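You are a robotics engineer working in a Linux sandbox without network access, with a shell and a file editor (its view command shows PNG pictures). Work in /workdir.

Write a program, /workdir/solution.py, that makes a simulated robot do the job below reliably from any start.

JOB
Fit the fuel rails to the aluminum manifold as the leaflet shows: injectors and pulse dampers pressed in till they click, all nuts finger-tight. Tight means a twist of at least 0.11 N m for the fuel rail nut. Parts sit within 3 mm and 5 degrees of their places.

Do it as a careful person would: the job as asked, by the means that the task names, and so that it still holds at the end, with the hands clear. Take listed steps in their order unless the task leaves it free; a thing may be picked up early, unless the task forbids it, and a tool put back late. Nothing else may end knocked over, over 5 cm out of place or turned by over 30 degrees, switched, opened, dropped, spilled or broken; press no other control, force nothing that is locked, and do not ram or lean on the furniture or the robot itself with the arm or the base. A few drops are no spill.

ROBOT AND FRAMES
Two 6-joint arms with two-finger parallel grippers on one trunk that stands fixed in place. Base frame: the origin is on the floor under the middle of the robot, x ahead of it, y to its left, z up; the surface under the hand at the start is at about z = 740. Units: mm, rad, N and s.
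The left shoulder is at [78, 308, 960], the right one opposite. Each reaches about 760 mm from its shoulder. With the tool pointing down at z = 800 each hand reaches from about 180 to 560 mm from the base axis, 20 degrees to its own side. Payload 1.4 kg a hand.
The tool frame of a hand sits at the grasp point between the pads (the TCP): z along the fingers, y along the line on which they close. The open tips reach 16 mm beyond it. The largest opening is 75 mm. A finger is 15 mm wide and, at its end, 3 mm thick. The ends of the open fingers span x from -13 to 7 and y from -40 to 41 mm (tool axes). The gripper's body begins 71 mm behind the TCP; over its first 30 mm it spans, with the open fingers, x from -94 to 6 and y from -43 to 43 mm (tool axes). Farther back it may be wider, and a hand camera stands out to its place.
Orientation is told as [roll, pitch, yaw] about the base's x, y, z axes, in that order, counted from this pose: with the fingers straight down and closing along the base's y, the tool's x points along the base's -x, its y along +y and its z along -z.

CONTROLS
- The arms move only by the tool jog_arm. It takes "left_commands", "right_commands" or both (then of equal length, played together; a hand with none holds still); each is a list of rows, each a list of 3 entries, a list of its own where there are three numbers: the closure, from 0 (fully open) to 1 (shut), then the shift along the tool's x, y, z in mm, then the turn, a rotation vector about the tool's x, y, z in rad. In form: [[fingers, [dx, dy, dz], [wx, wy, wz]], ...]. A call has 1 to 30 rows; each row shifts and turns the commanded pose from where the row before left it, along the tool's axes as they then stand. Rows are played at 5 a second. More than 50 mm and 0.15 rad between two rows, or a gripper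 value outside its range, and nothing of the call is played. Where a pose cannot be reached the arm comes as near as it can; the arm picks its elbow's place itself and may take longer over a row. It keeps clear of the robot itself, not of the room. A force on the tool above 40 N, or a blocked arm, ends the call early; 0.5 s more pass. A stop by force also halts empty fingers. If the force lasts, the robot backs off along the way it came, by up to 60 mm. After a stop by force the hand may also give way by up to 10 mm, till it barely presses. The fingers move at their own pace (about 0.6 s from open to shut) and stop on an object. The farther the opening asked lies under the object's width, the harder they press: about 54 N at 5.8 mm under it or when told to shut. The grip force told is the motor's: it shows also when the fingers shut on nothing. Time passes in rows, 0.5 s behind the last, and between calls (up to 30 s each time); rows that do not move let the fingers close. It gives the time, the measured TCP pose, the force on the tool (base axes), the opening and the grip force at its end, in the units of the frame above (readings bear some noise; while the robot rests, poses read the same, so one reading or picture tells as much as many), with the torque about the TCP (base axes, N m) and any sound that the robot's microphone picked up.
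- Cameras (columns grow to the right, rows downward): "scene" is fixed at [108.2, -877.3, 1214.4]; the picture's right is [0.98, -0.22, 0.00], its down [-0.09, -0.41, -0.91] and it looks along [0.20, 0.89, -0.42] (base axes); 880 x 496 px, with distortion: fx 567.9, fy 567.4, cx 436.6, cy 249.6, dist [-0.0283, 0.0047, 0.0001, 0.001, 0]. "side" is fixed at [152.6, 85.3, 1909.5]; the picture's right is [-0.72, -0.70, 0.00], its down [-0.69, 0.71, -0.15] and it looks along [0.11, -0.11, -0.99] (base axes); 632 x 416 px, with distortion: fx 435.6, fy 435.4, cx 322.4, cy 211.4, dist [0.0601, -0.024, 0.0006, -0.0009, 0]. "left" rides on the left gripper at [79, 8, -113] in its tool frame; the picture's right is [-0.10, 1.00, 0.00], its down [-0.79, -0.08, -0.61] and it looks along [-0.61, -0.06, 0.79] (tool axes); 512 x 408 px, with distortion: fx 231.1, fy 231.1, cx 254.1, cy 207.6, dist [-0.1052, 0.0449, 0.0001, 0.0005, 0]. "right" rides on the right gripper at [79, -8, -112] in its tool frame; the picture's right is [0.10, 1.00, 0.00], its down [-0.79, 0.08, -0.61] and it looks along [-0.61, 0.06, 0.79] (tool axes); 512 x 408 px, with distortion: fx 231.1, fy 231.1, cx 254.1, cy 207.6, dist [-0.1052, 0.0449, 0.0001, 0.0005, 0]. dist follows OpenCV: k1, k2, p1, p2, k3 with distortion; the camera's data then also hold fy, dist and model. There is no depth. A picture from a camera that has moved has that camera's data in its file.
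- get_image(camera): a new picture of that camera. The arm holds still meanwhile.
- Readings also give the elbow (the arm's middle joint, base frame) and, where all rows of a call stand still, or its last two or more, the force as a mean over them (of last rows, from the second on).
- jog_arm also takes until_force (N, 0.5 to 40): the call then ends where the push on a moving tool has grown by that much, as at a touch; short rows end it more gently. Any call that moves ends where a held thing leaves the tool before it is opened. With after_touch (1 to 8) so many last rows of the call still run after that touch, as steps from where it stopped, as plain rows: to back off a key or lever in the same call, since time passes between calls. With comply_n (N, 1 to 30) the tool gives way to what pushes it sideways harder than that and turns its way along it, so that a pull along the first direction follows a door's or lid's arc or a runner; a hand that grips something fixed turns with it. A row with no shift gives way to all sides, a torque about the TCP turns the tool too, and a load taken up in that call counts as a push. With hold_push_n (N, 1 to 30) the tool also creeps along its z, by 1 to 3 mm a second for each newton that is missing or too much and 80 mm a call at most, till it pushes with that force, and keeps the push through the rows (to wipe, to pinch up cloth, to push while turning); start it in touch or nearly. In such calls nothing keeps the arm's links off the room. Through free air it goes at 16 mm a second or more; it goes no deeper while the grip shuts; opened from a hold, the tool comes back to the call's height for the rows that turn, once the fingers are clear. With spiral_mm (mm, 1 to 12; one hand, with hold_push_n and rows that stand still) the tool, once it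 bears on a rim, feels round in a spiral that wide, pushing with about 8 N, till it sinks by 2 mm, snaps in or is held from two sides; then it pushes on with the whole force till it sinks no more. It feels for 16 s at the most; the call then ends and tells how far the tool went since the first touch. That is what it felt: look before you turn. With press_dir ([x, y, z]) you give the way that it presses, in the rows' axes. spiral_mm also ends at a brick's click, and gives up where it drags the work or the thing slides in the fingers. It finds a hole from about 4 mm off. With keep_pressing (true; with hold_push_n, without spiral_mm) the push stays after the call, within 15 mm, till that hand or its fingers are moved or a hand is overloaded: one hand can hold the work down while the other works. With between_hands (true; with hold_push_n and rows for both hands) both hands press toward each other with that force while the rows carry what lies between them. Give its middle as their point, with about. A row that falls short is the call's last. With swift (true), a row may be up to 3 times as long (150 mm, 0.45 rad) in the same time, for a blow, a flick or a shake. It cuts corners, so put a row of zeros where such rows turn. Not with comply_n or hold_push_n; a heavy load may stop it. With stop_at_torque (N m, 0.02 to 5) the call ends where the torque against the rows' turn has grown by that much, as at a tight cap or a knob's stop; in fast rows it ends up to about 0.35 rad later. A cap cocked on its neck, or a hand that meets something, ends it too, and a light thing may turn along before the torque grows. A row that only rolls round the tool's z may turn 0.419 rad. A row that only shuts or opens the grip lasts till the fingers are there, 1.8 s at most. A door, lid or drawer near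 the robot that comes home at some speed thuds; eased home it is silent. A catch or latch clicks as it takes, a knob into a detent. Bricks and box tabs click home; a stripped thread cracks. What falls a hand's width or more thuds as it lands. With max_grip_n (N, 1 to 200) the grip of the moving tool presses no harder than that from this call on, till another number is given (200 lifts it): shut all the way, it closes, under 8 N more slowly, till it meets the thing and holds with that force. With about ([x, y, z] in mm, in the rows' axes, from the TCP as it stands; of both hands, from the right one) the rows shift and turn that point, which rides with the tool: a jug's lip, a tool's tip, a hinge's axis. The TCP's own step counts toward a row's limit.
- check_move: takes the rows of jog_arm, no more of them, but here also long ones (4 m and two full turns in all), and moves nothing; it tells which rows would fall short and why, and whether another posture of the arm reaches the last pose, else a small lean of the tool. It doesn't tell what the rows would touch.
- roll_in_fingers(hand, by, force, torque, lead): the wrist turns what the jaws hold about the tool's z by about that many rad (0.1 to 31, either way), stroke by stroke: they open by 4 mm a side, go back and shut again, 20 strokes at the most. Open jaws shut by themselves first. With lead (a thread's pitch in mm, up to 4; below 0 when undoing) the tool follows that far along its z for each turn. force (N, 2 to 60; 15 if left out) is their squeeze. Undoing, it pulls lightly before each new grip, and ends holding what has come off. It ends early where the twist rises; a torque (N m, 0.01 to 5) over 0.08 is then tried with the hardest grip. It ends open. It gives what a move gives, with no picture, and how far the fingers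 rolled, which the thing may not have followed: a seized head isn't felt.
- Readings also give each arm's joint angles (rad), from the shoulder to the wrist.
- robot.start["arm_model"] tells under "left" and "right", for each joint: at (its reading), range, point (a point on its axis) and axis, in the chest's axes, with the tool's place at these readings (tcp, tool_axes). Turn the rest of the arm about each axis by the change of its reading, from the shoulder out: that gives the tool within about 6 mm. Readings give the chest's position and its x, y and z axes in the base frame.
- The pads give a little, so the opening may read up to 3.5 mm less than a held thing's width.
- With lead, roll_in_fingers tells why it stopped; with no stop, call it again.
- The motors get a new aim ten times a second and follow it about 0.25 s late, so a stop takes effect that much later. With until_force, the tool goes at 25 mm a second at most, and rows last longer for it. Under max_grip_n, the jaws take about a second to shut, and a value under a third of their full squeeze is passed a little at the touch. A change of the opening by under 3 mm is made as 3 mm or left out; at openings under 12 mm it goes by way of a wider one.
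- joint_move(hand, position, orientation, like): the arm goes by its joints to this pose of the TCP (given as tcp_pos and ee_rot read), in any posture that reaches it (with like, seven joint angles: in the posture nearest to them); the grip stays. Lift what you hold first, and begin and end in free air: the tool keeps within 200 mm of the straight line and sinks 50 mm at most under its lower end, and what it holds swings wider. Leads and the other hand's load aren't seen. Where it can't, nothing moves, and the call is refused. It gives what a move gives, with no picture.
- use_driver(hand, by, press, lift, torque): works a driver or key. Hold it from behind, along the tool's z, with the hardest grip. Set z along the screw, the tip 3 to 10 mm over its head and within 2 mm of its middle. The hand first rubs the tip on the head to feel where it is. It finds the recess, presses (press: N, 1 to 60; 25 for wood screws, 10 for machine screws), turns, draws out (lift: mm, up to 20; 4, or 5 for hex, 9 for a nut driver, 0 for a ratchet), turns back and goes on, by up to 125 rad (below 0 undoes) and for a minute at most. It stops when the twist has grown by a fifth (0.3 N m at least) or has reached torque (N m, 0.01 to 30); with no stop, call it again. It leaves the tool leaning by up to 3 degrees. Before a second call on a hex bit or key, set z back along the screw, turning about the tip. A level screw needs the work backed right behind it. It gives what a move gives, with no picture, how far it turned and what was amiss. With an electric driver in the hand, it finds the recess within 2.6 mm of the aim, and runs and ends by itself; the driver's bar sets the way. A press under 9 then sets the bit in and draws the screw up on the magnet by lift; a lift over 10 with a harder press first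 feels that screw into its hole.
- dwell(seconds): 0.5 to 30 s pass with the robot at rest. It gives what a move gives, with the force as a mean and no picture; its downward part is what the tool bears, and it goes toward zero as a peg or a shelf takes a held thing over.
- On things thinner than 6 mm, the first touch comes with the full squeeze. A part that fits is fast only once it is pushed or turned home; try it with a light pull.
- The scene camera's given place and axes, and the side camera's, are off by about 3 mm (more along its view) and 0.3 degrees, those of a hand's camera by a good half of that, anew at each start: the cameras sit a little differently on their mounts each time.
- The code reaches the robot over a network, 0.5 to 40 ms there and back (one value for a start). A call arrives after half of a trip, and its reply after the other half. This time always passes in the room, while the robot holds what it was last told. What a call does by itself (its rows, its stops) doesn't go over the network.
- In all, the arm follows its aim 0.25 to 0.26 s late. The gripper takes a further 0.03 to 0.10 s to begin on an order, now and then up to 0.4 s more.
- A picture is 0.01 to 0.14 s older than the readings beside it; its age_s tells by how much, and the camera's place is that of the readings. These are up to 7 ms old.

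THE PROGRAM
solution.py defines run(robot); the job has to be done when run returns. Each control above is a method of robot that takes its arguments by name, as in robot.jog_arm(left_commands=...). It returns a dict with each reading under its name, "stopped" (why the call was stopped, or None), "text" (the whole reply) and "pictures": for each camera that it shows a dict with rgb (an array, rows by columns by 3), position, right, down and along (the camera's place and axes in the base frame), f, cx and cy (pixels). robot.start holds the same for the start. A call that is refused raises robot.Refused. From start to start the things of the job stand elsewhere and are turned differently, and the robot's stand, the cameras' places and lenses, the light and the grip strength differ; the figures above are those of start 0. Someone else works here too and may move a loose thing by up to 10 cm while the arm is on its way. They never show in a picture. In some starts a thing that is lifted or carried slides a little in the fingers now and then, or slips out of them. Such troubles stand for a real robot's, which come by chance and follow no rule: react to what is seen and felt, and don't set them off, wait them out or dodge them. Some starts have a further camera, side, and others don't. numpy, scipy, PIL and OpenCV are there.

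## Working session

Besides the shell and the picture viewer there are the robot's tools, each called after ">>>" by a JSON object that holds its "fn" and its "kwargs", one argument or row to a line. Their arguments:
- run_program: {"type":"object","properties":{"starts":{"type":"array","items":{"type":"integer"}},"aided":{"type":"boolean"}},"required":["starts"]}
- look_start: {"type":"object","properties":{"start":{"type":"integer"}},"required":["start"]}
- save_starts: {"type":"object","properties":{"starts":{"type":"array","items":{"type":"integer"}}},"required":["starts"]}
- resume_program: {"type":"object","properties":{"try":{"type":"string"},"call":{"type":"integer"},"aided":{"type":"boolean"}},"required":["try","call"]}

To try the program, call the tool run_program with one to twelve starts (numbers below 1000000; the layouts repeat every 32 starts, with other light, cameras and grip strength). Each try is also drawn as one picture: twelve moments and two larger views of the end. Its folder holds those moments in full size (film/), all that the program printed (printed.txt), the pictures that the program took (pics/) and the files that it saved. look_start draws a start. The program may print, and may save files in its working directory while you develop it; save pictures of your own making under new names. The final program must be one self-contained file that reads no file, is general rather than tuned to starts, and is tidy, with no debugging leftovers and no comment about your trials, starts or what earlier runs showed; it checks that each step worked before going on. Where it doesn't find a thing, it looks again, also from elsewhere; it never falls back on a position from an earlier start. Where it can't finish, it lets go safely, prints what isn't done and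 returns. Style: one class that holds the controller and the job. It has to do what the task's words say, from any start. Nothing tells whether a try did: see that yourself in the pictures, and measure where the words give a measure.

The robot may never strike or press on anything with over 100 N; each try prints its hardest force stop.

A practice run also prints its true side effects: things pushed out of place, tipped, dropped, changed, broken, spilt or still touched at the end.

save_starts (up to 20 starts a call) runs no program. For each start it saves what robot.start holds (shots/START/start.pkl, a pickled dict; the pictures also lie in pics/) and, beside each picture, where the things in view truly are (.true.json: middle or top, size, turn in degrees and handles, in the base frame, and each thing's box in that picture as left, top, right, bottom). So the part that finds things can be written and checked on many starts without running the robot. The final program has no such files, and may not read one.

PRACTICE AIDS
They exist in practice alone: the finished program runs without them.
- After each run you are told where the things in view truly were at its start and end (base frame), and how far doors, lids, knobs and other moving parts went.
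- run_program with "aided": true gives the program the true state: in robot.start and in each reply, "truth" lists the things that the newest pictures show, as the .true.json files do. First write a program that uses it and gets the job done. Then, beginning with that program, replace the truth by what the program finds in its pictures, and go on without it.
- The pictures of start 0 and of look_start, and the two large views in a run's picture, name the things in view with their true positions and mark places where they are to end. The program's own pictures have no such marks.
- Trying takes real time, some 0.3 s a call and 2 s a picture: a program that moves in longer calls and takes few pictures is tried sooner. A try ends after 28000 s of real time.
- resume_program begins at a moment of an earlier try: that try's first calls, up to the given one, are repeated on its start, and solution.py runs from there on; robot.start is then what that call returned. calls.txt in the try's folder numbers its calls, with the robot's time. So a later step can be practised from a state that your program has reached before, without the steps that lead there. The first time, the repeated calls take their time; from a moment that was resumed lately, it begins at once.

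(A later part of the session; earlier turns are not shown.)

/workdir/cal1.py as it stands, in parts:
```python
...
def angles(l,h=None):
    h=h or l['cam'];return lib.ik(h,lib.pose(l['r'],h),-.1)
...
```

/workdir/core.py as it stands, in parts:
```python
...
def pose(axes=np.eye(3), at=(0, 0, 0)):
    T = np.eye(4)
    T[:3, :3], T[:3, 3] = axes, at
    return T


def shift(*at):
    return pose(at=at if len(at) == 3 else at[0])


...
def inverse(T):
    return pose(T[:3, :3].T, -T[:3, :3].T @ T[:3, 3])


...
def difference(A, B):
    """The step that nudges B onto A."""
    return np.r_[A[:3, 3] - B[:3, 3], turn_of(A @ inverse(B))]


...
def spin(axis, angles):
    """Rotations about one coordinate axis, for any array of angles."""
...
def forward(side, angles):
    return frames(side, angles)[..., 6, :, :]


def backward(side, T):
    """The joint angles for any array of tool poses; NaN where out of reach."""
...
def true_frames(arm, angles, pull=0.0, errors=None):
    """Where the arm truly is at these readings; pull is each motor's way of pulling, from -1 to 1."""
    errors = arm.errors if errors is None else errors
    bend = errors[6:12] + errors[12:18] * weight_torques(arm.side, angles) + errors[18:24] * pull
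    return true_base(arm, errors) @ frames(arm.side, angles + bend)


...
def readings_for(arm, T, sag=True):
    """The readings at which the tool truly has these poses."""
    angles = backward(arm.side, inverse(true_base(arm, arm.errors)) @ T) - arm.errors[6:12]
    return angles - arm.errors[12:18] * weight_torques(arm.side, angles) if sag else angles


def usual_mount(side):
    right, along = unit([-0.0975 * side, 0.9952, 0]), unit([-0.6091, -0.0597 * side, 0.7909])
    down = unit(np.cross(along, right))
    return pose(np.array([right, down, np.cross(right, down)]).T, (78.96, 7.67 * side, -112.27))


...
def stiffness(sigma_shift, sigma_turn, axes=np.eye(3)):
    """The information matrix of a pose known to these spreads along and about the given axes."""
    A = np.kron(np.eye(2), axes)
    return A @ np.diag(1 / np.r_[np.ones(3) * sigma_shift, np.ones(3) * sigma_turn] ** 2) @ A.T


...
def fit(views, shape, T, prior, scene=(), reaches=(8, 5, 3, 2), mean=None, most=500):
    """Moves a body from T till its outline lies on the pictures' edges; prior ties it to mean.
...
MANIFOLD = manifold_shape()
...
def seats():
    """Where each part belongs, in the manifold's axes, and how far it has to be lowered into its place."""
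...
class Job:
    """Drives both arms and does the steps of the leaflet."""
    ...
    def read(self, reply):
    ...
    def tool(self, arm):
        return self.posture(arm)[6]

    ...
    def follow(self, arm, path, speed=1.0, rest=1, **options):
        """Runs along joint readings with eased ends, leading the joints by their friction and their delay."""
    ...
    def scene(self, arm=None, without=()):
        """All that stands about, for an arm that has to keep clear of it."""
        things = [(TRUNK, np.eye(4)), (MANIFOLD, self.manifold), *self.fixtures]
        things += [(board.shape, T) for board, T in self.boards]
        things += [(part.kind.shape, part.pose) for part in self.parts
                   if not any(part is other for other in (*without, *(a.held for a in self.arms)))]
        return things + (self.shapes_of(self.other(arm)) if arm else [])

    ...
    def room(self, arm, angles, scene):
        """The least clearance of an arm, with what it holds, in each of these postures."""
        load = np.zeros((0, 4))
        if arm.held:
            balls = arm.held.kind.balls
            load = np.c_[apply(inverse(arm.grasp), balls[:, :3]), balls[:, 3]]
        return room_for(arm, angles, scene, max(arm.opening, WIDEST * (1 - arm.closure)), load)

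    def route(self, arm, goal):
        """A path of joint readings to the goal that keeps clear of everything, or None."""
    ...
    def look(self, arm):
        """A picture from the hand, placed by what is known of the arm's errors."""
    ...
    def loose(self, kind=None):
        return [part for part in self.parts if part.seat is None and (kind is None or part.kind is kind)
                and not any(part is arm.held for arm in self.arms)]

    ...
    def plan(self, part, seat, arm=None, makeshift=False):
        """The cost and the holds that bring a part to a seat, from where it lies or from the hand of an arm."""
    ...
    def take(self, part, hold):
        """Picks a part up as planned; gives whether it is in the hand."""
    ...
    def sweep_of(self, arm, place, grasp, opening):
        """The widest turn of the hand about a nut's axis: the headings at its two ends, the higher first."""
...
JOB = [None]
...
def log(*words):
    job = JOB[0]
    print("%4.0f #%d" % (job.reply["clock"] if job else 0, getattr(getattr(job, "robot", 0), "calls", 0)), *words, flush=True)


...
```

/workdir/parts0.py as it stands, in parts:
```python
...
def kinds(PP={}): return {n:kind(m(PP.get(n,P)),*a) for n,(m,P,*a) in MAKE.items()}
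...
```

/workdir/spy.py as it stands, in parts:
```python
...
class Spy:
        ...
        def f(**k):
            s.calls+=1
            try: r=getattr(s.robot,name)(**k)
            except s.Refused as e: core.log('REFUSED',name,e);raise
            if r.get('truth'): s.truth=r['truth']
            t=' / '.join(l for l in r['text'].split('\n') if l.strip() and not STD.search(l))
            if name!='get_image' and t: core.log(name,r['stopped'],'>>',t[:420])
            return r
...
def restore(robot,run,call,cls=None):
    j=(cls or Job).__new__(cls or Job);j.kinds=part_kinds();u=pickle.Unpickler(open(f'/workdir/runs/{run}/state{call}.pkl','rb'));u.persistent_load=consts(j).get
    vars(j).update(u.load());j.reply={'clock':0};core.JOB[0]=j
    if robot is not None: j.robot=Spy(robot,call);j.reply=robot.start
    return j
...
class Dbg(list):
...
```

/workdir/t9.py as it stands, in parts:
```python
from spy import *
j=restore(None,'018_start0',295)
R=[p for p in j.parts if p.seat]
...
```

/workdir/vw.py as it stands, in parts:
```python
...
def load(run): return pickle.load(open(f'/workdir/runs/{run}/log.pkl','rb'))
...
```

View /workdir/v/a.png

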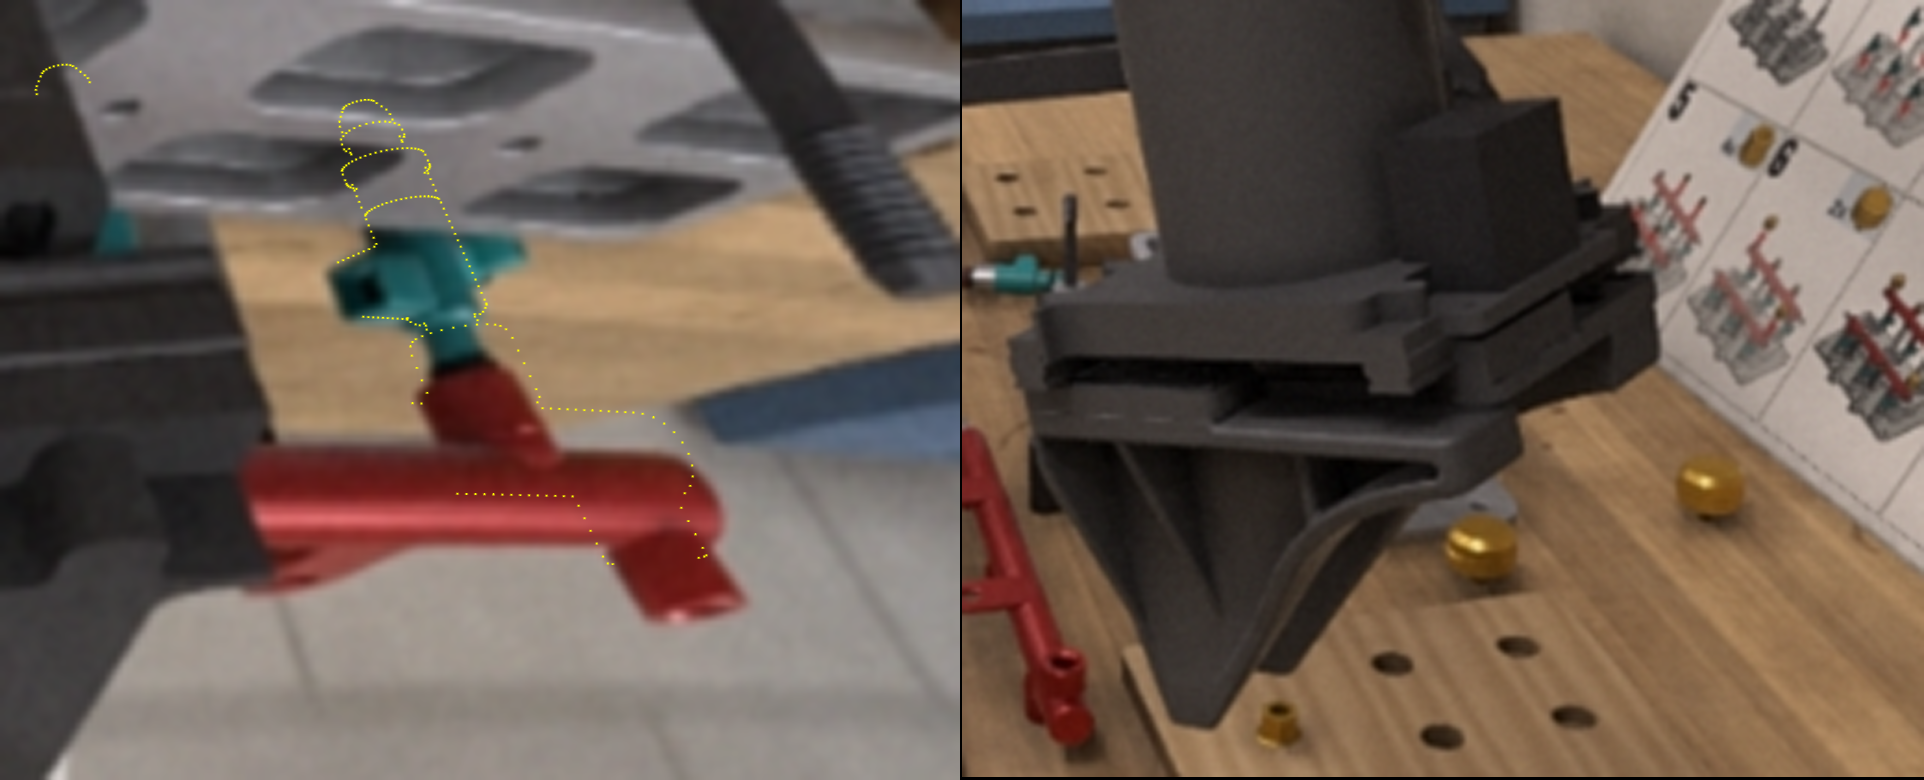

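```bash
cd /workdir && cat > exp.py <<'E'
from spy import *
def run(robot):
    j=restore(robot,'018_start0',295);core.DEBUG=Dbg()
    try:
        a=j.arms[0]
        def rep():
            v=j.look(a);f=fit([v],MANIFOLD,j.manifold,stiffness(10,.05),reaches=(10,8,5,3,2))
            log([(t['name'][-6:],t['centre'],t['yaw'],t['tilt']) for t in j.robot.truth if t['centre'][2]>775],round(f.score,2),difference(f.pose,j.manifold)*[1,1,1,57,57,57])
        for k in range(5):
            rep();j.read(j.robot.dwell(seconds=4))
        rep()
    except Exception: traceback.print_exc()
E
```

```text
(no output)
```

>>> {"fn": "resume_program", "kwargs": {
  "try": "018_start0",
  "call": 295,
  "aided": true
}}

```text
start 0: the program ran to its end; ended at 539 s after 13 calls; force stops 0; side effects: none; picture: runs/020_start0/film.png
truly, at the start (base frame, mm): rail spacer middle [225.0, -273.0, 758.0], turned 24.0 degrees; rail spacer middle [182.0, -139.0, 758.0], turned -68.0 degrees; rail spacer middle [273.0, -24.0, 758.0], turned 93.0 degrees; rail spacer middle [511.0, -248.0, 758.0], turned 125.0 degrees; fuel rail middle [210.0, 196.0, 761.0], turned -94.0 degrees; fuel rail middle [230.0, -103.0, 761.0], turned -90.0 degrees; fuel injector middle [480.0, 485.0, 749.0], turned -16.0 degrees; fuel injector middle [571.0, 298.0, 749.0], turned 160.0 degrees; fuel injector middle [303.0, 241.0, 749.0], turned 75.0 degrees; fuel injector middle [385.0, 305.0, 780.0], turned -90.0 degrees; fuel injector middle [278.0, 370.0, 749.0], turned -32.0 degrees; fuel injector middle [370.0, 472.0, 749.0], turned -8.0 degrees; fuel rail nut middle [280.0, -394.0, 745.0], turned -89.0 degrees; fuel rail nut middle [319.0, -246.0, 761.0], turned -76.0 degrees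; fuel rail nut middle [314.0, -395.0, 745.0], turned -66.0 degrees; fuel rail nut middle [337.0, -125.0, 745.0], turned -96.0 degrees
truly, at the end (base frame, mm): rail spacer middle [182.0, -139.0, 758.0], turned -68.0 degrees; rail spacer middle [273.0, -24.0, 758.0], turned 93.0 degrees; rail spacer middle [493.0, 6.0, 820.0], turned -148.0 degrees; fuel rail middle [479.0, 53.0, 842.0], turned 91.0 degrees; fuel rail middle [230.0, -103.0, 761.0], turned -90.0 degrees; fuel injector middle [467.0, 135.0, 790.0], turned -88.0 degrees; fuel injector middle [571.0, 298.0, 749.0], turned 160.0 degrees; fuel injector middle [303.0, 241.0, 749.0], turned 75.0 degrees; fuel injector middle [470.0, -45.0, 790.0], turned -86.0 degrees; fuel injector middle [278.0, 370.0, 749.0], turned -32.0 degrees; fuel injector middle [468.0, 45.0, 790.0], turned -88.0 degrees; fuel rail nut middle [280.0, -394.0, 745.0], turned -89.0 degrees; fuel rail nut middle [319.0, -246.0, 761.0], turned -76.0 degrees; fuel rail nut middle [314.0, -395.0, 745.0], turned -66.0 degrees; fuel rail nut middle [337.0, -125.0, 745.0], turned -96.0 degrees; pulse damper middle [447.0, -131.0, 754.0], turned 36.0 degrees
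```

```bash
cd /workdir && cut -c1-420 runs/020_start0/out.txt
```

```text
 514 #296    drift [ 1.    0.22 -0.25]
 516 #298 [('spacer', [493.0, 6.0, 820.0], -148.0, 0), ('l rail', [479.0, 53.0, 842.0], 91.0, 7), ('jector', [467.0, 135.0, 790.0], -88.0, 0), ('jector', [470.0, -45.0, 790.0], -86.0, 0), ('jector', [468.0, 45.0, 790.0], -88.0, 0)] 0.56 [ 3.5  -1.03  1.63 -0.04 -0.4   0.88]
 520 #300 [('spacer', [493.0, 6.0, 820.0], -148.0, 0), ('l rail', [479.0, 53.0, 842.0], 91.0, 7), ('jector', [467.0, 135.0, 790.0], -88.0, 0), ('jector', [470.0, -45.0, 790.0], -86.0, 0), ('jector', [468.0, 45.0, 790.0], -88.0, 0)] 0.57 [ 3.55 -0.99  1.6  -0.04 -0.48  0.92]
 525 #302 [('spacer', [493.0, 6.0, 820.0], -148.0, 0), ('l rail', [479.0, 53.0, 842.0], 91.0, 7), ('jector', [467.0, 135.0, 790.0], -88.0, 0), ('jector', [470.0, -45.0, 790.0], -86.0, 0), ('jector', [468.0, 45.0, 790.0], -88.0, 0)] 0.58 [ 3.5  -0.88  1.41 -0.06 -0.45  0.86]
 530 #304 [('spacer', [493.0, 6.0, 820.0], -148.0, 0), ('l rail', [479.0, 53.0, 842.0], 91.0, 7), ('jector', [467.0, 135.0, 790.0], -88.0, 0), ('jector', [470.0, -45.0, 790.0], -86.0, 0), ('jector', [468.0, 45.0, 790.0], -88.0, 0)] 0.57 [ 3.36 -1.08  1.29 -0.05 -0.34  0.86]
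 534 #306 [('spacer', [493.0, 6.0, 820.0], -148.0, 0), ('l rail', [479.0, 53.0, 842.0], 91.0, 7), ('jector', [467.0, 135.0, 790.0], -88.0, 0), ('jector', [470.0, -45.0, 790.0], -86.0, 0), ('jector', [468.0, 45.0, 790.0], -88.0, 0)] 0.57 [ 3.49 -1.04  1.2  -0.03 -0.35  0.82]
 539 #308 [('spacer', [493.0, 6.0, 820.0], -148.0, 0), ('l rail', [479.0, 53.0, 842.0], 91.0, 7), ('jector', [467.0, 135.0, 790.0], -88.0, 0), ('jector', [470.0, -45.0, 790.0], -86.0, 0), ('jector', [468.0, 45.0, 790.0], -88.0, 0)] 0.56 [ 3.63 -1.1   1.4  -0.09 -0.38  0.88]
```

```bash
cd /workdir && cat > exp.py <<'E'
from spy import *
def run(robot):
    j=restore(robot,'018_start0',295);core.DEBUG=Dbg()
    log([(t['name'][-6:],t['centre'],t['yaw'],t['tilt']) for t in robot.start['truth'] if t['centre'][2]>775])
    log(robot.start['left_tcp_pos'],j.arms[0].tool[:3,3],robot.start['clock'])
E
diff <(head -295 runs/018_start0/calls.txt) <(head -295 runs/020_start0/calls.txt) | head -8
```

```text
295c295
< 295 513.9 s get_image
---
> 295 514.0 s get_image
```

>>> {"fn": "resume_program", "kwargs": {
  "try": "018_start0",
  "call": 295,
  "aided": true
}}

```text
start 0: the program ran to its end; ended at 514 s after 0 calls; force stops 0; side effects: none; picture: runs/021_start0/film.png
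truly, at the start (base frame, mm): rail spacer middle [225.0, -273.0, 758.0], turned 24.0 degrees; rail spacer middle [182.0, -139.0, 758.0], turned -68.0 degrees; rail spacer middle [273.0, -24.0, 758.0], turned 93.0 degrees; rail spacer middle [511.0, -248.0, 758.0], turned 125.0 degrees; fuel rail middle [210.0, 196.0, 761.0], turned -94.0 degrees; fuel rail middle [230.0, -103.0, 761.0], turned -90.0 degrees; fuel injector middle [480.0, 485.0, 749.0], turned -16.0 degrees; fuel injector middle [571.0, 298.0, 749.0], turned 160.0 degrees; fuel injector middle [303.0, 241.0, 749.0], turned 75.0 degrees; fuel injector middle [385.0, 305.0, 780.0], turned -90.0 degrees; fuel injector middle [278.0, 370.0, 749.0], turned -32.0 degrees; fuel injector middle [370.0, 472.0, 749.0], turned -8.0 degrees; fuel rail nut middle [280.0, -394.0, 745.0], turned -89.0 degrees; fuel rail nut middle [319.0, -246.0, 761.0], turned -76.0 degrees; fuel rail nut middle [314.0, -395.0, 745.0], turned -66.0 degrees; fuel rail nut middle [337.0, -125.0, 745.0], turned -96.0 degrees
truly, at the end (base frame, mm): rail spacer middle [182.0, -139.0, 758.0], turned -68.0 degrees; rail spacer middle [273.0, -24.0, 758.0], turned 93.0 degrees; rail spacer middle [493.0, 6.0, 820.0], turned -148.0 degrees; fuel rail middle [479.0, 53.0, 842.0], turned 91.0 degrees; fuel rail middle [230.0, -103.0, 761.0], turned -90.0 degrees; fuel injector middle [467.0, 135.0, 790.0], turned -88.0 degrees; fuel injector middle [571.0, 298.0, 749.0], turned 160.0 degrees; fuel injector middle [303.0, 241.0, 749.0], turned 75.0 degrees; fuel injector middle [470.0, -45.0, 790.0], turned -86.0 degrees; fuel injector middle [278.0, 370.0, 749.0], turned -32.0 degrees; fuel injector middle [468.0, 45.0, 790.0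], turned -88.0 degrees; fuel rail nut middle [280.0, -394.0, 745.0], turned -89.0 degrees; fuel rail nut middle [319.0, -246.0, 761.0], turned -76.0 degrees; fuel rail nut middle [314.0, -395.0, 745.0], turned -66.0 degrees; fuel rail nut middle [337.0, -125.0, 745.0], turned -96.0 degrees; pulse damper middle [447.0, -131.0, 754.0], turned 36.0 degrees
```

```bash
cd /workdir && cut -c1-420 runs/021_start0/out.txt
```

```text
 514 #295 [('spacer', [493.0, 6.0, 820.0], -148.0, 0), ('l rail', [479.0, 53.0, 842.0], 91.0, 7), ('jector', [467.0, 135.0, 790.0], -88.0, 0), ('jector', [470.0, -45.0, 790.0], -86.0, 0), ('jector', [468.0, 45.0, 790.0], -88.0, 0)]
 514 #295 [452.0, 44.3, 873.6] [450.4  44.6 873.9] 514.0
```

```bash
cd /workdir && cat > exp.py <<'E'
from spy import *
def run(robot):
    j=restore(robot,'018_start0',295);core.DEBUG=Dbg()
    try:
        j.read(robot.start)
        k=j.kinds['nut'];s=j.seats['nut'][0]
        (c,H),p=min(((j.plan(p,s),p) for p in j.loose(k)),key=lambda x:x[0][0]);log(c,' | '.join(map(tell,H)))
        a=H[0].arm;log('take',j.take(p,H[0]))
        c,H=j.plan(p,s,a);log(c,' | '.join(map(tell,H)));h=H[0]
        P=j.manifold@s.place;hi,lo=j.sweep_of(a,P,a.grasp,24);log('range',np.degrees([hi,lo]))
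        h.pose=P@spin(2,hi)
        path=j.route(a,readings_for(a,shift(0,0,14)@h.pose@a.grasp))
        for i in range(0,len(path),4):
            j.follow(a,path[i:i+4]);j.robot.get_image(camera='left');j.robot.get_image(camera='side')
            log(i,j.tool(a)[:3,3],a.force,j.room(a,a.angles[None],j.scene(a)),[(t['name'][-6:],t['centre']) for t in j.robot.truth if t['centre'][2]>825])
    except Exception: traceback.print_exc()
E
```

```text
(no output)
```

>>> {"fn": "resume_program", "kwargs": {
  "try": "018_start0",
  "call": 295,
  "aided": true
}}

```text
start 0: the program ran to its end; ended at 541 s after 41 calls; force stops 1, the hardest at 40 N; side effects: fr nut is still touched; picture: runs/022_start0/film.png
truly, at the start (base frame, mm): rail spacer middle [225.0, -273.0, 758.0], turned 24.0 degrees; rail spacer middle [182.0, -139.0, 758.0], turned -68.0 degrees; rail spacer middle [273.0, -24.0, 758.0], turned 93.0 degrees; rail spacer middle [511.0, -248.0, 758.0], turned 125.0 degrees; fuel rail middle [210.0, 196.0, 761.0], turned -94.0 degrees; fuel rail middle [230.0, -103.0, 761.0], turned -90.0 degrees; fuel injector middle [480.0, 485.0, 749.0], turned -16.0 degrees; fuel injector middle [571.0, 298.0, 749.0], turned 160.0 degrees; fuel injector middle [303.0, 241.0, 749.0], turned 75.0 degrees; fuel injector middle [385.0, 305.0, 780.0], turned -90.0 degrees; fuel injector middle [278.0, 370.0, 749.0], turned -32.0 degrees; fuel injector middle [370.0, 472.0, 749.0], turned -8.0 degrees; fuel rail nut middle [280.0, -394.0, 745.0], turned -89.0 degrees; fuel rail nut middle [319.0, -246.0, 761.0], turned -76.0 degrees; fuel rail nut middle [314.0, -395.0, 745.0], turned -66.0 degrees; fuel rail nut middle [337.0, -125.0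, 745.0], turned -96.0 degrees
truly, at the end (base frame, mm): rail spacer middle [491.0, 95.0, 820.0], turned 174.0 degrees; rail spacer middle [182.0, -139.0, 758.0], turned -68.0 degrees; rail spacer middle [273.0, -24.0, 758.0], turned 93.0 degrees; rail spacer middle [493.0, 6.0, 820.0], turned -148.0 degrees; fuel rail middle [471.0, 53.0, 837.0], turned 91.0 degrees; fuel rail middle [230.0, -103.0, 761.0], turned -90.0 degrees; fuel injector middle [466.0, 135.0, 790.0], turned -88.0 degrees; fuel injector middle [571.0, 298.0, 749.0], turned 160.0 degrees; fuel injector middle [303.0, 241.0, 749.0], turned 75.0 degrees; fuel injector middle [470.0, -45.0, 790.0], turned -86.0 degrees; fuel injector middle [278.0, 370.0, 749.0], turned -32.0 degrees; fuel injector middle [468.0, 45.0, 790.0], turned -88.0 degrees; fuel rail nut middle [280.0, -394.0, 745.0], turned -89.0 degrees; fuel rail nut middle [319.0, -246.0, 761.0], turned -76.0 degrees; fuel rail nut middle [314.0, -395.0, 745.0], turned -66.0 degrees; fuel rail nut middle [511.0, -25.0, 831.0], turned -66.0 degrees
```

```bash
cd /workdir && cut -c1-220 runs/022_start0/out.txt
```

```text
 514 #295 8.187701962923487 l@[ 337 -125] t0 l12 w14.2 | l@seat[489   7] t0 l12 w14.2
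 523 #297    confirm nut 0.68 [2.98 0.05 0.1 ]
 525 #299       settle 1 [ 0.95  0.58 -0.9 ]
 526 #300    shut 13.9 14.2 [ 0.89 -0.14 -1.11]
 528 #302    grasp 0 0.57 41 [-0.88  0.32 -0.  ] [-0.39 -1.75  0.04]
 528 #302 take True
 528 #302 4.787897303330108 l@seat[489   7] t0 l14 w13.9
 528 #302 range [415. 225.]
 529 #305 0 [ 338.71 -125.9   837.93] [ 3.7 -5.5  0.3] [30.] [('l rail', [479.0, 53.0, 842.0])]
 530 #308 4 [ 327.94 -108.4   883.71] [ 2.7 -4.6 -0.1] [30.] [('l rail', [479.0, 53.0, 842.0]), ('il nut', [327.0, -110.0, 869.0])]
 531 #311 8 [317.36 -91.5  933.2 ] [ 3.  -6.9  1.5] [30.] [('l rail', [479.0, 53.0, 842.0]), ('il nut', [317.0, -94.0, 918.0])]
 532 #314 12 [344.58 -81.43 919.41] [-5.5  7.3 -3.7] [30.] [('l rail', [479.0, 53.0, 842.0]), ('il nut', [342.0, -84.0, 905.0])]
 533 #317 16 [364.57 -77.16 917.49] [-6.2  9.5 -2.8] [30.] [('l rail', [479.0, 53.0, 842.0]), ('il nut', [364.0, -78.0, 903.0])]
 534 #320 20 [388.31 -65.92 912.52] [-7.8  9.6 -3.3] [30.] [('l rail', [479.0, 53.0, 842.0]), ('il nut', [387.0, -68.0, 898.0])]
 535 #323 24 [412.43 -54.36 907.1 ] [-8.1  8.2 -2.3] [30.] [('l rail', [479.0, 53.0, 842.0]), ('il nut', [410.0, -55.0, 892.0])]
 536 #326 28 [441.18 -47.23 892.04] [-6.2  6.1 -3.7] [30.] [('l rail', [479.0, 53.0, 842.0]), ('il nut', [439.0, -48.0, 877.0])]
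 537 #329 32 [471.48 -41.56 891.6 ] [-9.4  7.9 -5.3] [27.55] [('l rail', [479.0, 53.0, 842.0]), ('il nut', [468.0, -41.0, 874.0])]
 539 #332 36 [510.84 -42.03 888.48] [-8.6  7.6 -6.3] [30.] [('l rail', [479.0, 53.0, 842.0]), ('il nut', [498.0, -32.0, 851.0])]
 539 #333 jog_arm stopped in row 3 (left hand): the force on the tool passed its limit at 40 N (the readings are from after the stop); the commanded pose is now the measured one >> stops so far: 1, the hardest at 40 N / 
 540 #333 STOPPED
 540 #334 joint_move None >> stops so far: 1, the hardest at 40 N
 541 #336 40 [516.09 -25.98 843.05] [ 4.9 -4.4  0. ] [13.34] [('l rail', [471.0, 53.0, 837.0]), ('il nut', [511.0, -25.0, 832.0])]
```

```bash
cd /workdir && export OMP_NUM_THREADS=1 && ls runs/022_start0/pics | tail -12; python - <<'E'
from spy import *
import json,glob
j=restore(None,'018_start0',295);a=j.arms[0]
print(a.errors[:24].round(4))
for p in sorted(glob.glob('runs/022_start0/pics/*left.json'))[-5:]:
    d=json.load(open(p));C=pose(np.array([d['right'],d['down'],d['along']]).T,d['position']);T=C@inverse(usual_mount(1));q=backward(1,T)
    print(p[-14:],T[:3,3],q,true_frames(a,q)[6][:3,3],d.get('age_s'))
import pickle
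s=pickle.load(open('shots/0/start.pkl','rb'))
m=s['arm_model']['left']
print([(x['at'],x['range']) for x in m['joints']] if 'joints' in m else m)
E
```

```text
370_left.json
370_left.png
371_side.json
371_side.png
373_left.json
373_left.png
374_side.json
374_side.png
377_left.json
377_left.png
378_side.json
378_side.png
[22.31  1.25 -4.51  0.01 -0.01 -0.   -0.02 -0.    0.01  0.09  0.02 -0.04  0.    0.    0.    0.01  0.01  0.   -0.   -0.    0.    0.   -0.   -0.  ]
/364_left.json [409.16 -72.25 915.2 ] [-0.8   0.94 -0.88 -0.18  0.19  1.54] [411.44 -54.39 906.94] 0.036
/367_left.json [438.94 -64.14 901.2 ] [-0.75  1.01 -0.95 -0.2   0.2   1.56] [440.4  -47.4  892.69] 0.046
/370_left.json [469.87 -57.91 900.93] [-0.7   1.05 -1.01 -0.24  0.2   1.58] [470.5  -42.49 891.11] 0.047
/373_left.json [511.84 -54.72 901.32] [-0.65  1.1  -1.08 -0.32  0.21  1.6 ] [511.82 -40.98 889.1 ] 0.025
/377_left.json [515.56 -38.62 850.77] [-0.62  1.18 -1.06 -0.33  0.2   1.62] [515.32 -24.78 840.85] 0.046
{'at': [-0.42534, 0.10786, 0.0, 1.78634, 1.26519, 1.58458, -0.41504], 'range': [[-2.58309, 3.01942], [-1.53589, 2.05949], [0.0, 0.0], [0.03491, 3.05433], [-1.53589, 1.53589], [0.03491, 3.10669], [-2.05949, 2.05949]], 'point': [[60.0, 300.0, -40.9], [78.2, 308.2, 0.0], [78.2, 308.2, 0.0], [104.1, 320.0, 262.5], [333.1, 423.7, 241.5], [367.8, 439.5, 166.8], [331.1, 423.3, 132.2]], 'axis': [[0.0, 0.0, -1.0], [-0.4127, 0.9109, 0.0], [0.0, 0.0, 0.0], [-0.4127, 0.9109, 0.0], [-0.4127, 0.9109, 0.0], [0.9107, 0.4126, -0.0177], [0.0219, -0.0053, 0.9997]], 'slides': [False, False, False, False, False, False, False], 'tcp': [284.2, 423.6, 2.2], 'tool_axes': [[-0.9997, -0.0103, 0.0218], [-0.0101, 0.9999, 0.0055], [-0.0219, 0.0053, -0.9997]]}
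```

View /workdir/runs/022_start0/film.png

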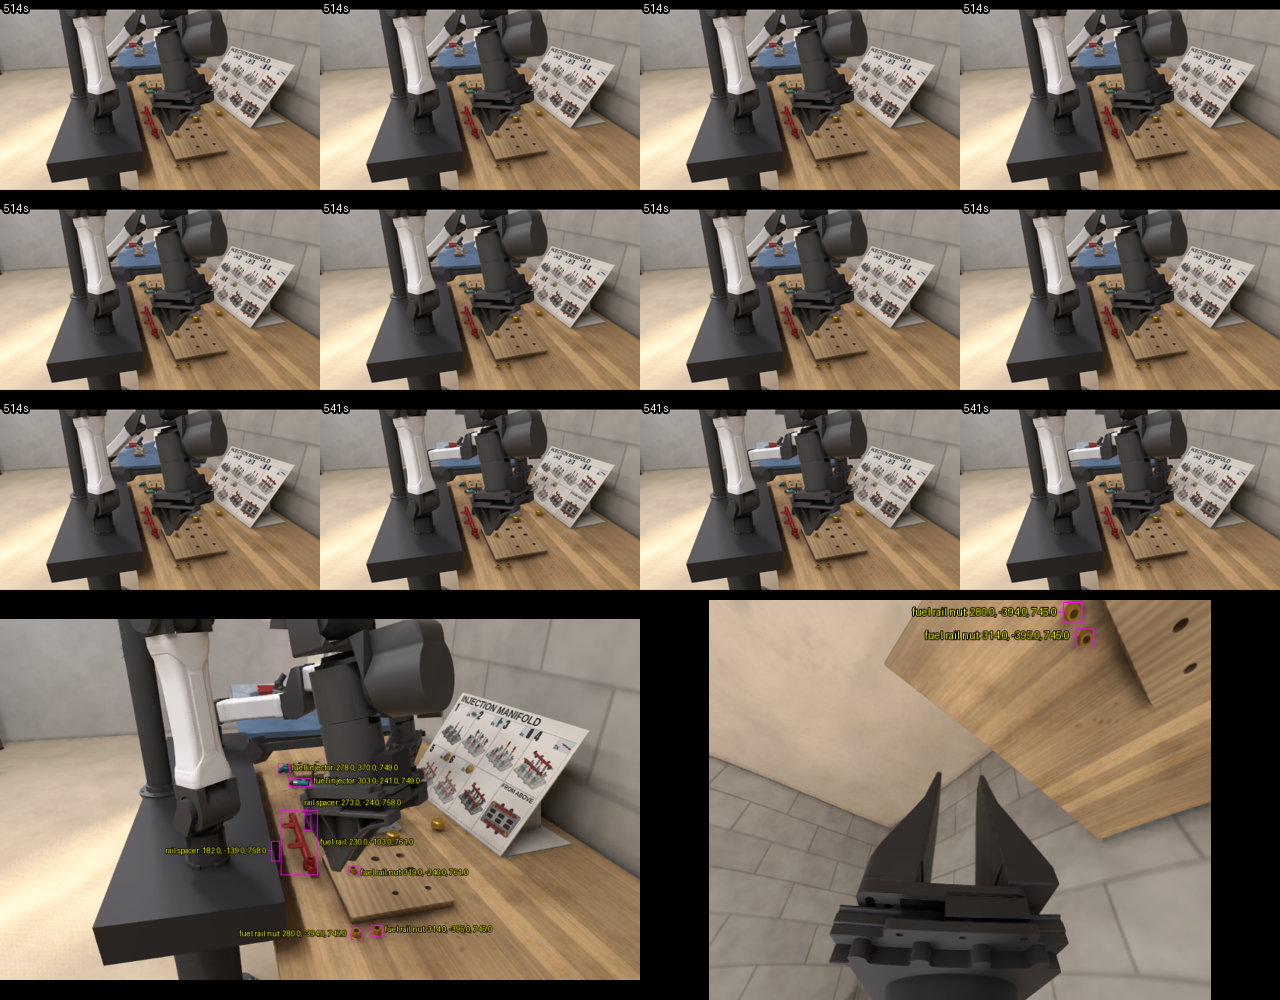

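```bash
cd /workdir && export OMP_NUM_THREADS=1 && python - <<'E'
from spy import *
j=restore(None,'018_start0',295);a=j.arms[0]
k=j.kinds['nut'];s=j.seats['nut'][0]
(c,H),p=min(((j.plan(p,s),p) for p in j.loose(k)),key=lambda x:x[0][0]);print(c,' | '.join(map(tell,H)))
a.grasp=H[0].grasp;a.held=p;a.opening=14
P=j.manifold@s.place;hi,lo=j.sweep_of(a,P,a.grasp,24);print(np.degrees([hi,lo]))
for y in np.linspace(hi,lo,7):
    T=shift(0,0,14)@P@spin(2,y)@a.grasp;q=readings_for(a,T);print(round(np.degrees(y)),T[:3,3],q,true_frames(a,q)[6][:3,3],forward(1,q)[:3,3])
E
```

```text
8.187701962923487 l@[ 337 -125] t0 l12 w14.2 | l@seat[489   7] t0 l12 w14.2
[430. 220.]
430 [488.88   5.31 881.87] [-0.6   1.15 -1.17 -0.02  0.17  1.87] [488.86   5.32 881.87] [489.23  -7.39 888.48]
395 [488.25   5.79 881.87] [-0.6   1.07 -1.02 -0.22  0.16  1.25] [488.23   5.81 881.87] [488.42  -8.   889.02]
360 [488.02   6.54 881.87] [-0.6   1.03 -0.93 -0.37  0.08  0.64] [487.99   6.56 881.87] [487.37  -7.82 889.29]
325 [488.25   7.29 881.87] [-0.61  1.02 -0.91 -0.42 -0.03  0.05] [488.23   7.31 881.87] [486.57  -7.06 889.24]
290 [488.88   7.77 881.87] [-0.62  1.03 -0.93 -0.37 -0.15 -0.54] [488.85   7.79 881.87] [486.31  -6.06 888.9 ]
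255 [489.66   7.81 881.87] [-0.62  1.07 -1.01 -0.23 -0.23 -1.15] [489.64   7.82 881.87] [486.64  -5.11 888.35]
220 [490.33   7.38 881.87] [-0.62  1.14 -1.16 -0.03 -0.24 -1.77] [490.31   7.4  881.87] [487.36  -4.41 887.79]
```

```bash
cd /workdir && cat > exp.py <<'E'
from spy import *
def run(robot):
    j=restore(robot,'018_start0',295);core.DEBUG=Dbg()
    try:
        j.read(robot.start)
        k=j.kinds['nut'];s=j.seats['nut'][0]
        (c,H),p=min(((j.plan(p,s),p) for p in j.loose(k)),key=lambda x:x[0][0]);log(c,' | '.join(map(tell,H)))
        a=H[0].arm;log('take',j.take(p,H[0]))
        c,H=j.plan(p,s,a);log(c,' | '.join(map(tell,H)));h=H[0]
        P=j.manifold@s.place;hi,lo=j.sweep_of(a,P,a.grasp,24);log('range',np.degrees([hi,lo]))
        h.pose=P@spin(2,hi)
        goal=readings_for(a,shift(0,0,64)@h.pose@a.grasp);log('goal',goal)
        path=j.route(a,goal)
        for i in range(0,len(path),4):
            j.follow(a,path[i:i+4])
            log(i,path[i:i+4][-1],backward(1,a.command),a.angles,j.reply['left_joint angles'])
            if i>len(path)-10:
                for k in range(2):
                    j.read(j.robot.dwell(seconds=.5));log('   ',a.angles,j.reply['left_joint angles'],a.force)
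    except Exception: traceback.print_exc()
E
```

```text
(no output)
```

>>> {"fn": "resume_program", "kwargs": {
  "try": "018_start0",
  "call": 295,
  "aided": true
}}

```text
start 0: the program ran to its end; ended at 529 s after 8 calls; force stops 0; side effects: fr nut is still touched; picture: runs/023_start0/film.png
truly, at the start (base frame, mm): rail spacer middle [225.0, -273.0, 758.0], turned 24.0 degrees; rail spacer middle [182.0, -139.0, 758.0], turned -68.0 degrees; rail spacer middle [273.0, -24.0, 758.0], turned 93.0 degrees; rail spacer middle [511.0, -248.0, 758.0], turned 125.0 degrees; fuel rail middle [210.0, 196.0, 761.0], turned -94.0 degrees; fuel rail middle [230.0, -103.0, 761.0], turned -90.0 degrees; fuel injector middle [480.0, 485.0, 749.0], turned -16.0 degrees; fuel injector middle [571.0, 298.0, 749.0], turned 160.0 degrees; fuel injector middle [303.0, 241.0, 749.0], turned 75.0 degrees; fuel injector middle [385.0, 305.0, 780.0], turned -90.0 degrees; fuel injector middle [278.0, 370.0, 749.0], turned -32.0 degrees; fuel injector middle [370.0, 472.0, 749.0], turned -8.0 degrees; fuel rail nut middle [280.0, -394.0, 745.0], turned -89.0 degrees; fuel rail nut middle [319.0, -246.0, 761.0], turned -76.0 degrees; fuel rail nut middle [314.0, -395.0, 745.0], turned -66.0 degrees; fuel rail nut middle [337.0, -125.0, 745.0], turned -96.0 degrees
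truly, at the end (base frame, mm): rail spacer middle [491.0, 95.0, 820.0], turned 174.0 degrees; rail spacer middle [182.0, -139.0, 758.0], turned -68.0 degrees; rail spacer middle [273.0, -24.0, 758.0], turned 93.0 degrees; fuel rail middle [479.0, 53.0, 842.0], turned 91.0 degrees; fuel rail middle [230.0, -103.0, 761.0], turned -90.0 degrees; fuel injector middle [467.0, 135.0, 790.0], turned -88.0 degrees; fuel injector middle [571.0, 298.0, 749.0], turned 160.0 degrees; fuel injector middle [303.0, 241.0, 749.0], turned 75.0 degrees; fuel injector middle [278.0, 370.0, 749.0], turned -32.0 degrees; fuel rail nut middle [280.0, -394.0, 745.0], turned -89.0 degrees; fuel rail nut middle [319.0, -246.0, 761.0], turned -76.0 degrees; fuel rail nut middle [314.0, -395.0, 745.0], turned -66.0 degrees; fuel rail nut middle [338.0, -131.0, 762.0], turned -120.0 degrees; pulse damper middle [447.0, -131.0, 754.0], turned 36.0 degrees; pulse damper middle [572.0, -99.0, 754.0], turned -112.0 degrees; spacer holder middle [372.0, -269.0, 748.0], turned -89.0 degrees
```

```bash
cd /workdir && cut -c1-220 runs/023_start0/out.txt | tail -22
```

```text
 514 #295 8.187701962923487 l@[ 337 -125] t0 l12 w14.2 | l@seat[489   7] t0 l12 w14.2
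 523 #297    confirm nut 0.62 [3.12 0.12 0.12]
 526 #300       settle 2 [ 0.7  -0.34  0.23]
 528 #301    shut 14.6 14.2 [0.53 0.59 0.12]
 529 #303    grasp 7 0.5 43 [-1.91 -0.07 -1.17] [ 0.13 -2.71  0.11]
 529 #303 take True
 529 #303 4.693963206846127 l@seat[489   7] t0 l15 w14.6
 529 #303 range [420. 230.]
 529 #303 goal [nan nan nan nan nan nan]
Traceback (most recent call last):
  File "<string>", line 14, in run
TypeError: object of type 'NoneType' has no len()
```

```bash
cd /workdir && sed -i 's/shift(0,0,64)/shift(0,0,14)/; s/h.pose=P@spin(2,hi)/h.pose=P@spin(2,np.radians(415))/' exp.py
```

```text
(no output)
```

>>> {"fn": "resume_program", "kwargs": {
  "try": "018_start0",
  "call": 295,
  "aided": true
}}

```text
start 0: the program ran to its end; ended at 544 s after 23 calls; force stops 1, the hardest at 40 N; side effects: fr nut is still touched; picture: runs/024_start0/film.png
truly, at the start (base frame, mm): rail spacer middle [225.0, -273.0, 758.0], turned 24.0 degrees; rail spacer middle [182.0, -139.0, 758.0], turned -68.0 degrees; rail spacer middle [273.0, -24.0, 758.0], turned 93.0 degrees; rail spacer middle [511.0, -248.0, 758.0], turned 125.0 degrees; fuel rail middle [210.0, 196.0, 761.0], turned -94.0 degrees; fuel rail middle [230.0, -103.0, 761.0], turned -90.0 degrees; fuel injector middle [480.0, 485.0, 749.0], turned -16.0 degrees; fuel injector middle [571.0, 298.0, 749.0], turned 160.0 degrees; fuel injector middle [303.0, 241.0, 749.0], turned 75.0 degrees; fuel injector middle [385.0, 305.0, 780.0], turned -90.0 degrees; fuel injector middle [278.0, 370.0, 749.0], turned -32.0 degrees; fuel injector middle [370.0, 472.0, 749.0], turned -8.0 degrees; fuel rail nut middle [280.0, -394.0, 745.0], turned -89.0 degrees; fuel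 rail nut middle [319.0, -246.0, 761.0], turned -76.0 degrees; fuel rail nut middle [314.0, -395.0, 745.0], turned -66.0 degrees; fuel rail nut middle [337.0, -125.0, 745.0], turned -96.0 degrees
truly, at the end (base frame, mm): rail spacer middle [491.0, 95.0, 820.0], turned 174.0 degrees; rail spacer middle [182.0, -139.0, 758.0], turned -68.0 degrees; rail spacer middle [273.0, -24.0, 758.0], turned 93.0 degrees; fuel rail middle [473.0, 53.0, 836.0], turned 91.0 degrees; fuel rail middle [230.0, -103.0, 761.0], turned -90.0 degrees; fuel injector middle [467.0, 135.0, 790.0], turned -88.0 degrees; fuel injector middle [571.0, 298.0, 749.0], turned 160.0 degrees; fuel injector middle [303.0, 241.0, 749.0], turned 75.0 degrees; fuel injector middle [278.0, 370.0, 749.0], turned -32.0 degrees; fuel rail nut middle [280.0, -394.0, 745.0], turned -89.0 degrees; fuel rail nut middle [319.0, -246.0, 761.0], turned -76.0 degrees; fuel rail nut middle [314.0, -395.0, 745.0], turned -66.0 degrees; fuel rail nut middle [519.0, -15.0, 839.0], turned -84.0 degrees; pulse damper middle [447.0, -131.0, 754.0], turned 36.0 degrees; pulse damper middle [572.0, -99.0, 754.0], turned -112.0 degrees; aluminum manifold middle [402.0, 49.0, 795.0], turned -89.0 degrees
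```

```bash
cd /workdir && cut -c1-220 runs/024_start0/out.txt | tail -18
```

```text
 528 #303 goal [-0.61  1.12 -1.12 -0.1   0.23  1.62]
 530 #304 0 [-0.99  0.95 -0.59 -0.52  0.17  1.46] [-0.99  0.91 -0.58 -0.52  0.18  1.45] [-0.99  0.93 -0.6  -0.53  0.17  1.45] [0.99, 0.93, 0.0, 0.974, 1.044, 1.74, 1.454]
 531 #305 4 [-0.99  0.84 -0.59 -0.41  0.17  1.46] [-0.99  0.8  -0.57 -0.41  0.16  1.45] [-0.99  0.82 -0.59 -0.42  0.17  1.45] [0.988, 0.826, 0.0, 0.974, 1.154, 1.737, 1.454]
 532 #306 8 [-0.99  0.73 -0.58 -0.31  0.17  1.46] [-0.98  0.69 -0.57 -0.3   0.19  1.45] [-0.99  0.71 -0.58 -0.31  0.17  1.45] [0.988, 0.716, 0.0, 0.988, 1.255, 1.744, 1.454]
 533 #307 12 [-0.94  0.78 -0.65 -0.28  0.18  1.48] [-0.94  0.8  -0.67 -0.28  0.2   1.49] [-0.94  0.78 -0.64 -0.29  0.18  1.48] [0.937, 0.784, 0.0, 0.923, 1.281, 1.751, 1.475]
 534 #308 16 [-0.89  0.83 -0.72 -0.25  0.18  1.5 ] [-0.89  0.85 -0.74 -0.25  0.2   1.51] [-0.88  0.83 -0.71 -0.27  0.19  1.49] [0.885, 0.829, 0.0, 0.859, 1.304, 1.758, 1.491]
 535 #309 20 [-0.84  0.88 -0.79 -0.22  0.19  1.52] [-0.84  0.9  -0.8  -0.22  0.21  1.53] [-0.84  0.88 -0.79 -0.24  0.2   1.52] [0.838, 0.883, 0.0, 0.775, 1.337, 1.766, 1.515]
 536 #310 24 [-0.79  0.93 -0.86 -0.2   0.2   1.54] [-0.79  0.95 -0.87 -0.2   0.22  1.55] [-0.79  0.94 -0.86 -0.21  0.2   1.53] [0.787, 0.937, 0.0, 0.709, 1.363, 1.777, 1.534]
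 537 #311 28 [-0.74  0.98 -0.93 -0.17  0.2   1.56] [-0.74  1.   -0.94 -0.17  0.21  1.57] [-0.74  0.98 -0.92 -0.19  0.21  1.55] [0.737, 0.981, 0.0, 0.651, 1.382, 1.775, 1.553]
 538 #312 32 [-0.69  1.03 -1.   -0.14  0.21  1.58] [-0.69  1.05 -1.01 -0.14  0.23  1.59] [-0.69  1.05 -1.03 -0.23  0.22  1.58] [0.688, 1.045, 0.0, 0.552, 1.333, 1.791, 1.576]
 539 #313 36 [-0.65  1.08 -1.06 -0.12  0.22  1.6 ] [-0.64  1.11 -1.08 -0.12  0.24  1.61] [-0.64  1.1  -1.11 -0.29  0.23  1.6 ] [0.641, 1.105, 0.0, 0.466, 1.285, 1.798, 1.599]
 540 #314     [-0.64  1.11 -1.1  -0.29  0.23  1.6 ] [0.639, 1.112, 0.0, 0.464, 1.278, 1.798, 1.599] [-11.    8.2  -4.4]
 541 #315     [-0.64  1.11 -1.1  -0.3   0.23  1.6 ] [0.639, 1.112, 0.0, 0.464, 1.278, 1.798, 1.599] [-10.3   8.   -6. ]
 542 #316 40 [-0.61  1.12 -1.12 -0.1   0.23  1.62] [-0.6   1.14 -1.13 -0.1   0.25  1.63] [-0.6   1.12 -1.08 -0.32  0.23  1.61] [0.602, 1.119, 0.0, 0.489, 1.253, 1.803, 1.614]
 542 #317 dwell stopped (left hand): the force on the tool passed its limit at 40 N (the readings are from after the stop); the commanded pose is now the measured one >> stops so far: 1, the hardest at 40 N / stopped (le
 543 #317     [-0.6   1.18 -1.08 -0.31  0.23  1.62] [0.602, 1.175, 0.0, 0.499, 1.26, 1.806, 1.62] [ 8.1 -6.2 -0.3]
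 543 #318 dwell None >> stops so far: 1, the hardest at 40 N
 544 #318     [-0.6   1.17 -1.08 -0.33  0.24  1.62] [0.602, 1.161, 0.0, 0.504, 1.236, 1.805, 1.62] [ 7.4 -5.4  1.3]
```

```bash
cd /workdir && cat > exp.py <<'E'
from spy import *
def run(robot):
    j=Job(Spy(robot));core.JOB[0]=j
    try:
        a=j.arms[0]
        def go(q):
            q=np.array(q,float);j.follow(a,np.linspace(a.angles,q,20)[1:]);q1=a.angles
            j.read(j.robot.dwell(seconds=1));log(q,'d',q1-q,'later',a.angles-q,a.force,a.moment)
        for roll in (0,1.6):
            for q4 in (-.4,-.25,-.18,-.12,-.07): go([.3,.3,-.3,q4,.2,roll])
        for q3 in (-.9,-1,-1.06,-1.12,-1.18): go([.3,.8,q3,-.45,.2,1.6])
        for q3 in (-.8,-.9,-1,-1.06,-1.12): go([.3,.8,q3,-.2,.2,1.6])
        for q3 in (-.8,-.9,-1,-1.06,-1.12): go([.3,.8,q3,-.12,.2,1.6])
    except Exception: traceback.print_exc()
E
```

```text
(no output)
```

>>> {"fn": "run_program", "kwargs": {
  "starts": [0]
}}

```text
start 0: the program ran to its end; ended at 72 s after 50 calls; force stops 1, the hardest at 40 N; side effects: none; picture: runs/025_start0/film.png
truly, at the start (base frame, mm): rail spacer middle [225.0, -273.0, 758.0], turned 24.0 degrees; rail spacer middle [182.0, -139.0, 758.0], turned -68.0 degrees; rail spacer middle [273.0, -24.0, 758.0], turned 93.0 degrees; rail spacer middle [511.0, -248.0, 758.0], turned 125.0 degrees; fuel rail middle [210.0, 196.0, 761.0], turned -94.0 degrees; fuel rail middle [230.0, -103.0, 761.0], turned -90.0 degrees; fuel injector middle [480.0, 485.0, 749.0], turned -16.0 degrees; fuel injector middle [571.0, 298.0, 749.0], turned 160.0 degrees; fuel injector middle [303.0, 241.0, 749.0], turned 75.0 degrees; fuel injector middle [385.0, 305.0, 780.0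], turned -90.0 degrees; fuel injector middle [278.0, 370.0, 749.0], turned -32.0 degrees; fuel injector middle [370.0, 472.0, 749.0], turned -8.0 degrees; fuel rail nut middle [280.0, -394.0, 745.0], turned -89.0 degrees; fuel rail nut middle [319.0, -246.0, 761.0], turned -76.0 degrees; fuel rail nut middle [314.0, -395.0, 745.0], turned -66.0 degrees; fuel rail nut middle [337.0, -125.0, 745.0], turned -96.0 degrees
truly, at the end (base frame, mm): rail spacer middle [225.0, -273.0, 758.0], turned 24.0 degrees; rail spacer middle [182.0, -139.0, 758.0], turned -68.0 degrees; rail spacer middle [273.0, -24.0, 758.0], turned 93.0 degrees; rail spacer middle [511.0, -248.0, 758.0], turned 125.0 degrees; fuel rail middle [210.0, 196.0, 761.0], turned -94.0 degrees; fuel rail middle [230.0, -103.0, 761.0], turned -90.0 degrees; fuel injector middle [480.0, 485.0, 749.0], turned -16.0 degrees; fuel injector middle [571.0, 298.0, 749.0], turned 160.0 degrees; fuel injector middle [303.0, 241.0, 749.0], turned 75.0 degrees; fuel injector middle [385.0, 305.0, 780.0], turned -90.0 degrees; fuel injector middle [278.0, 370.0, 749.0], turned -32.0 degrees; fuel injector middle [370.0, 472.0, 749.0], turned -8.0 degrees; fuel rail nut middle [280.0, -394.0, 745.0], turned -89.0 degrees; fuel rail nut middle [319.0, -246.0, 761.0], turned -76.0 degrees; fuel rail nut middle [314.0, -395.0, 745.0], turned -66.0 degrees; fuel rail nut middle [337.0, -125.0, 745.0], turned -96.0 degrees
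```

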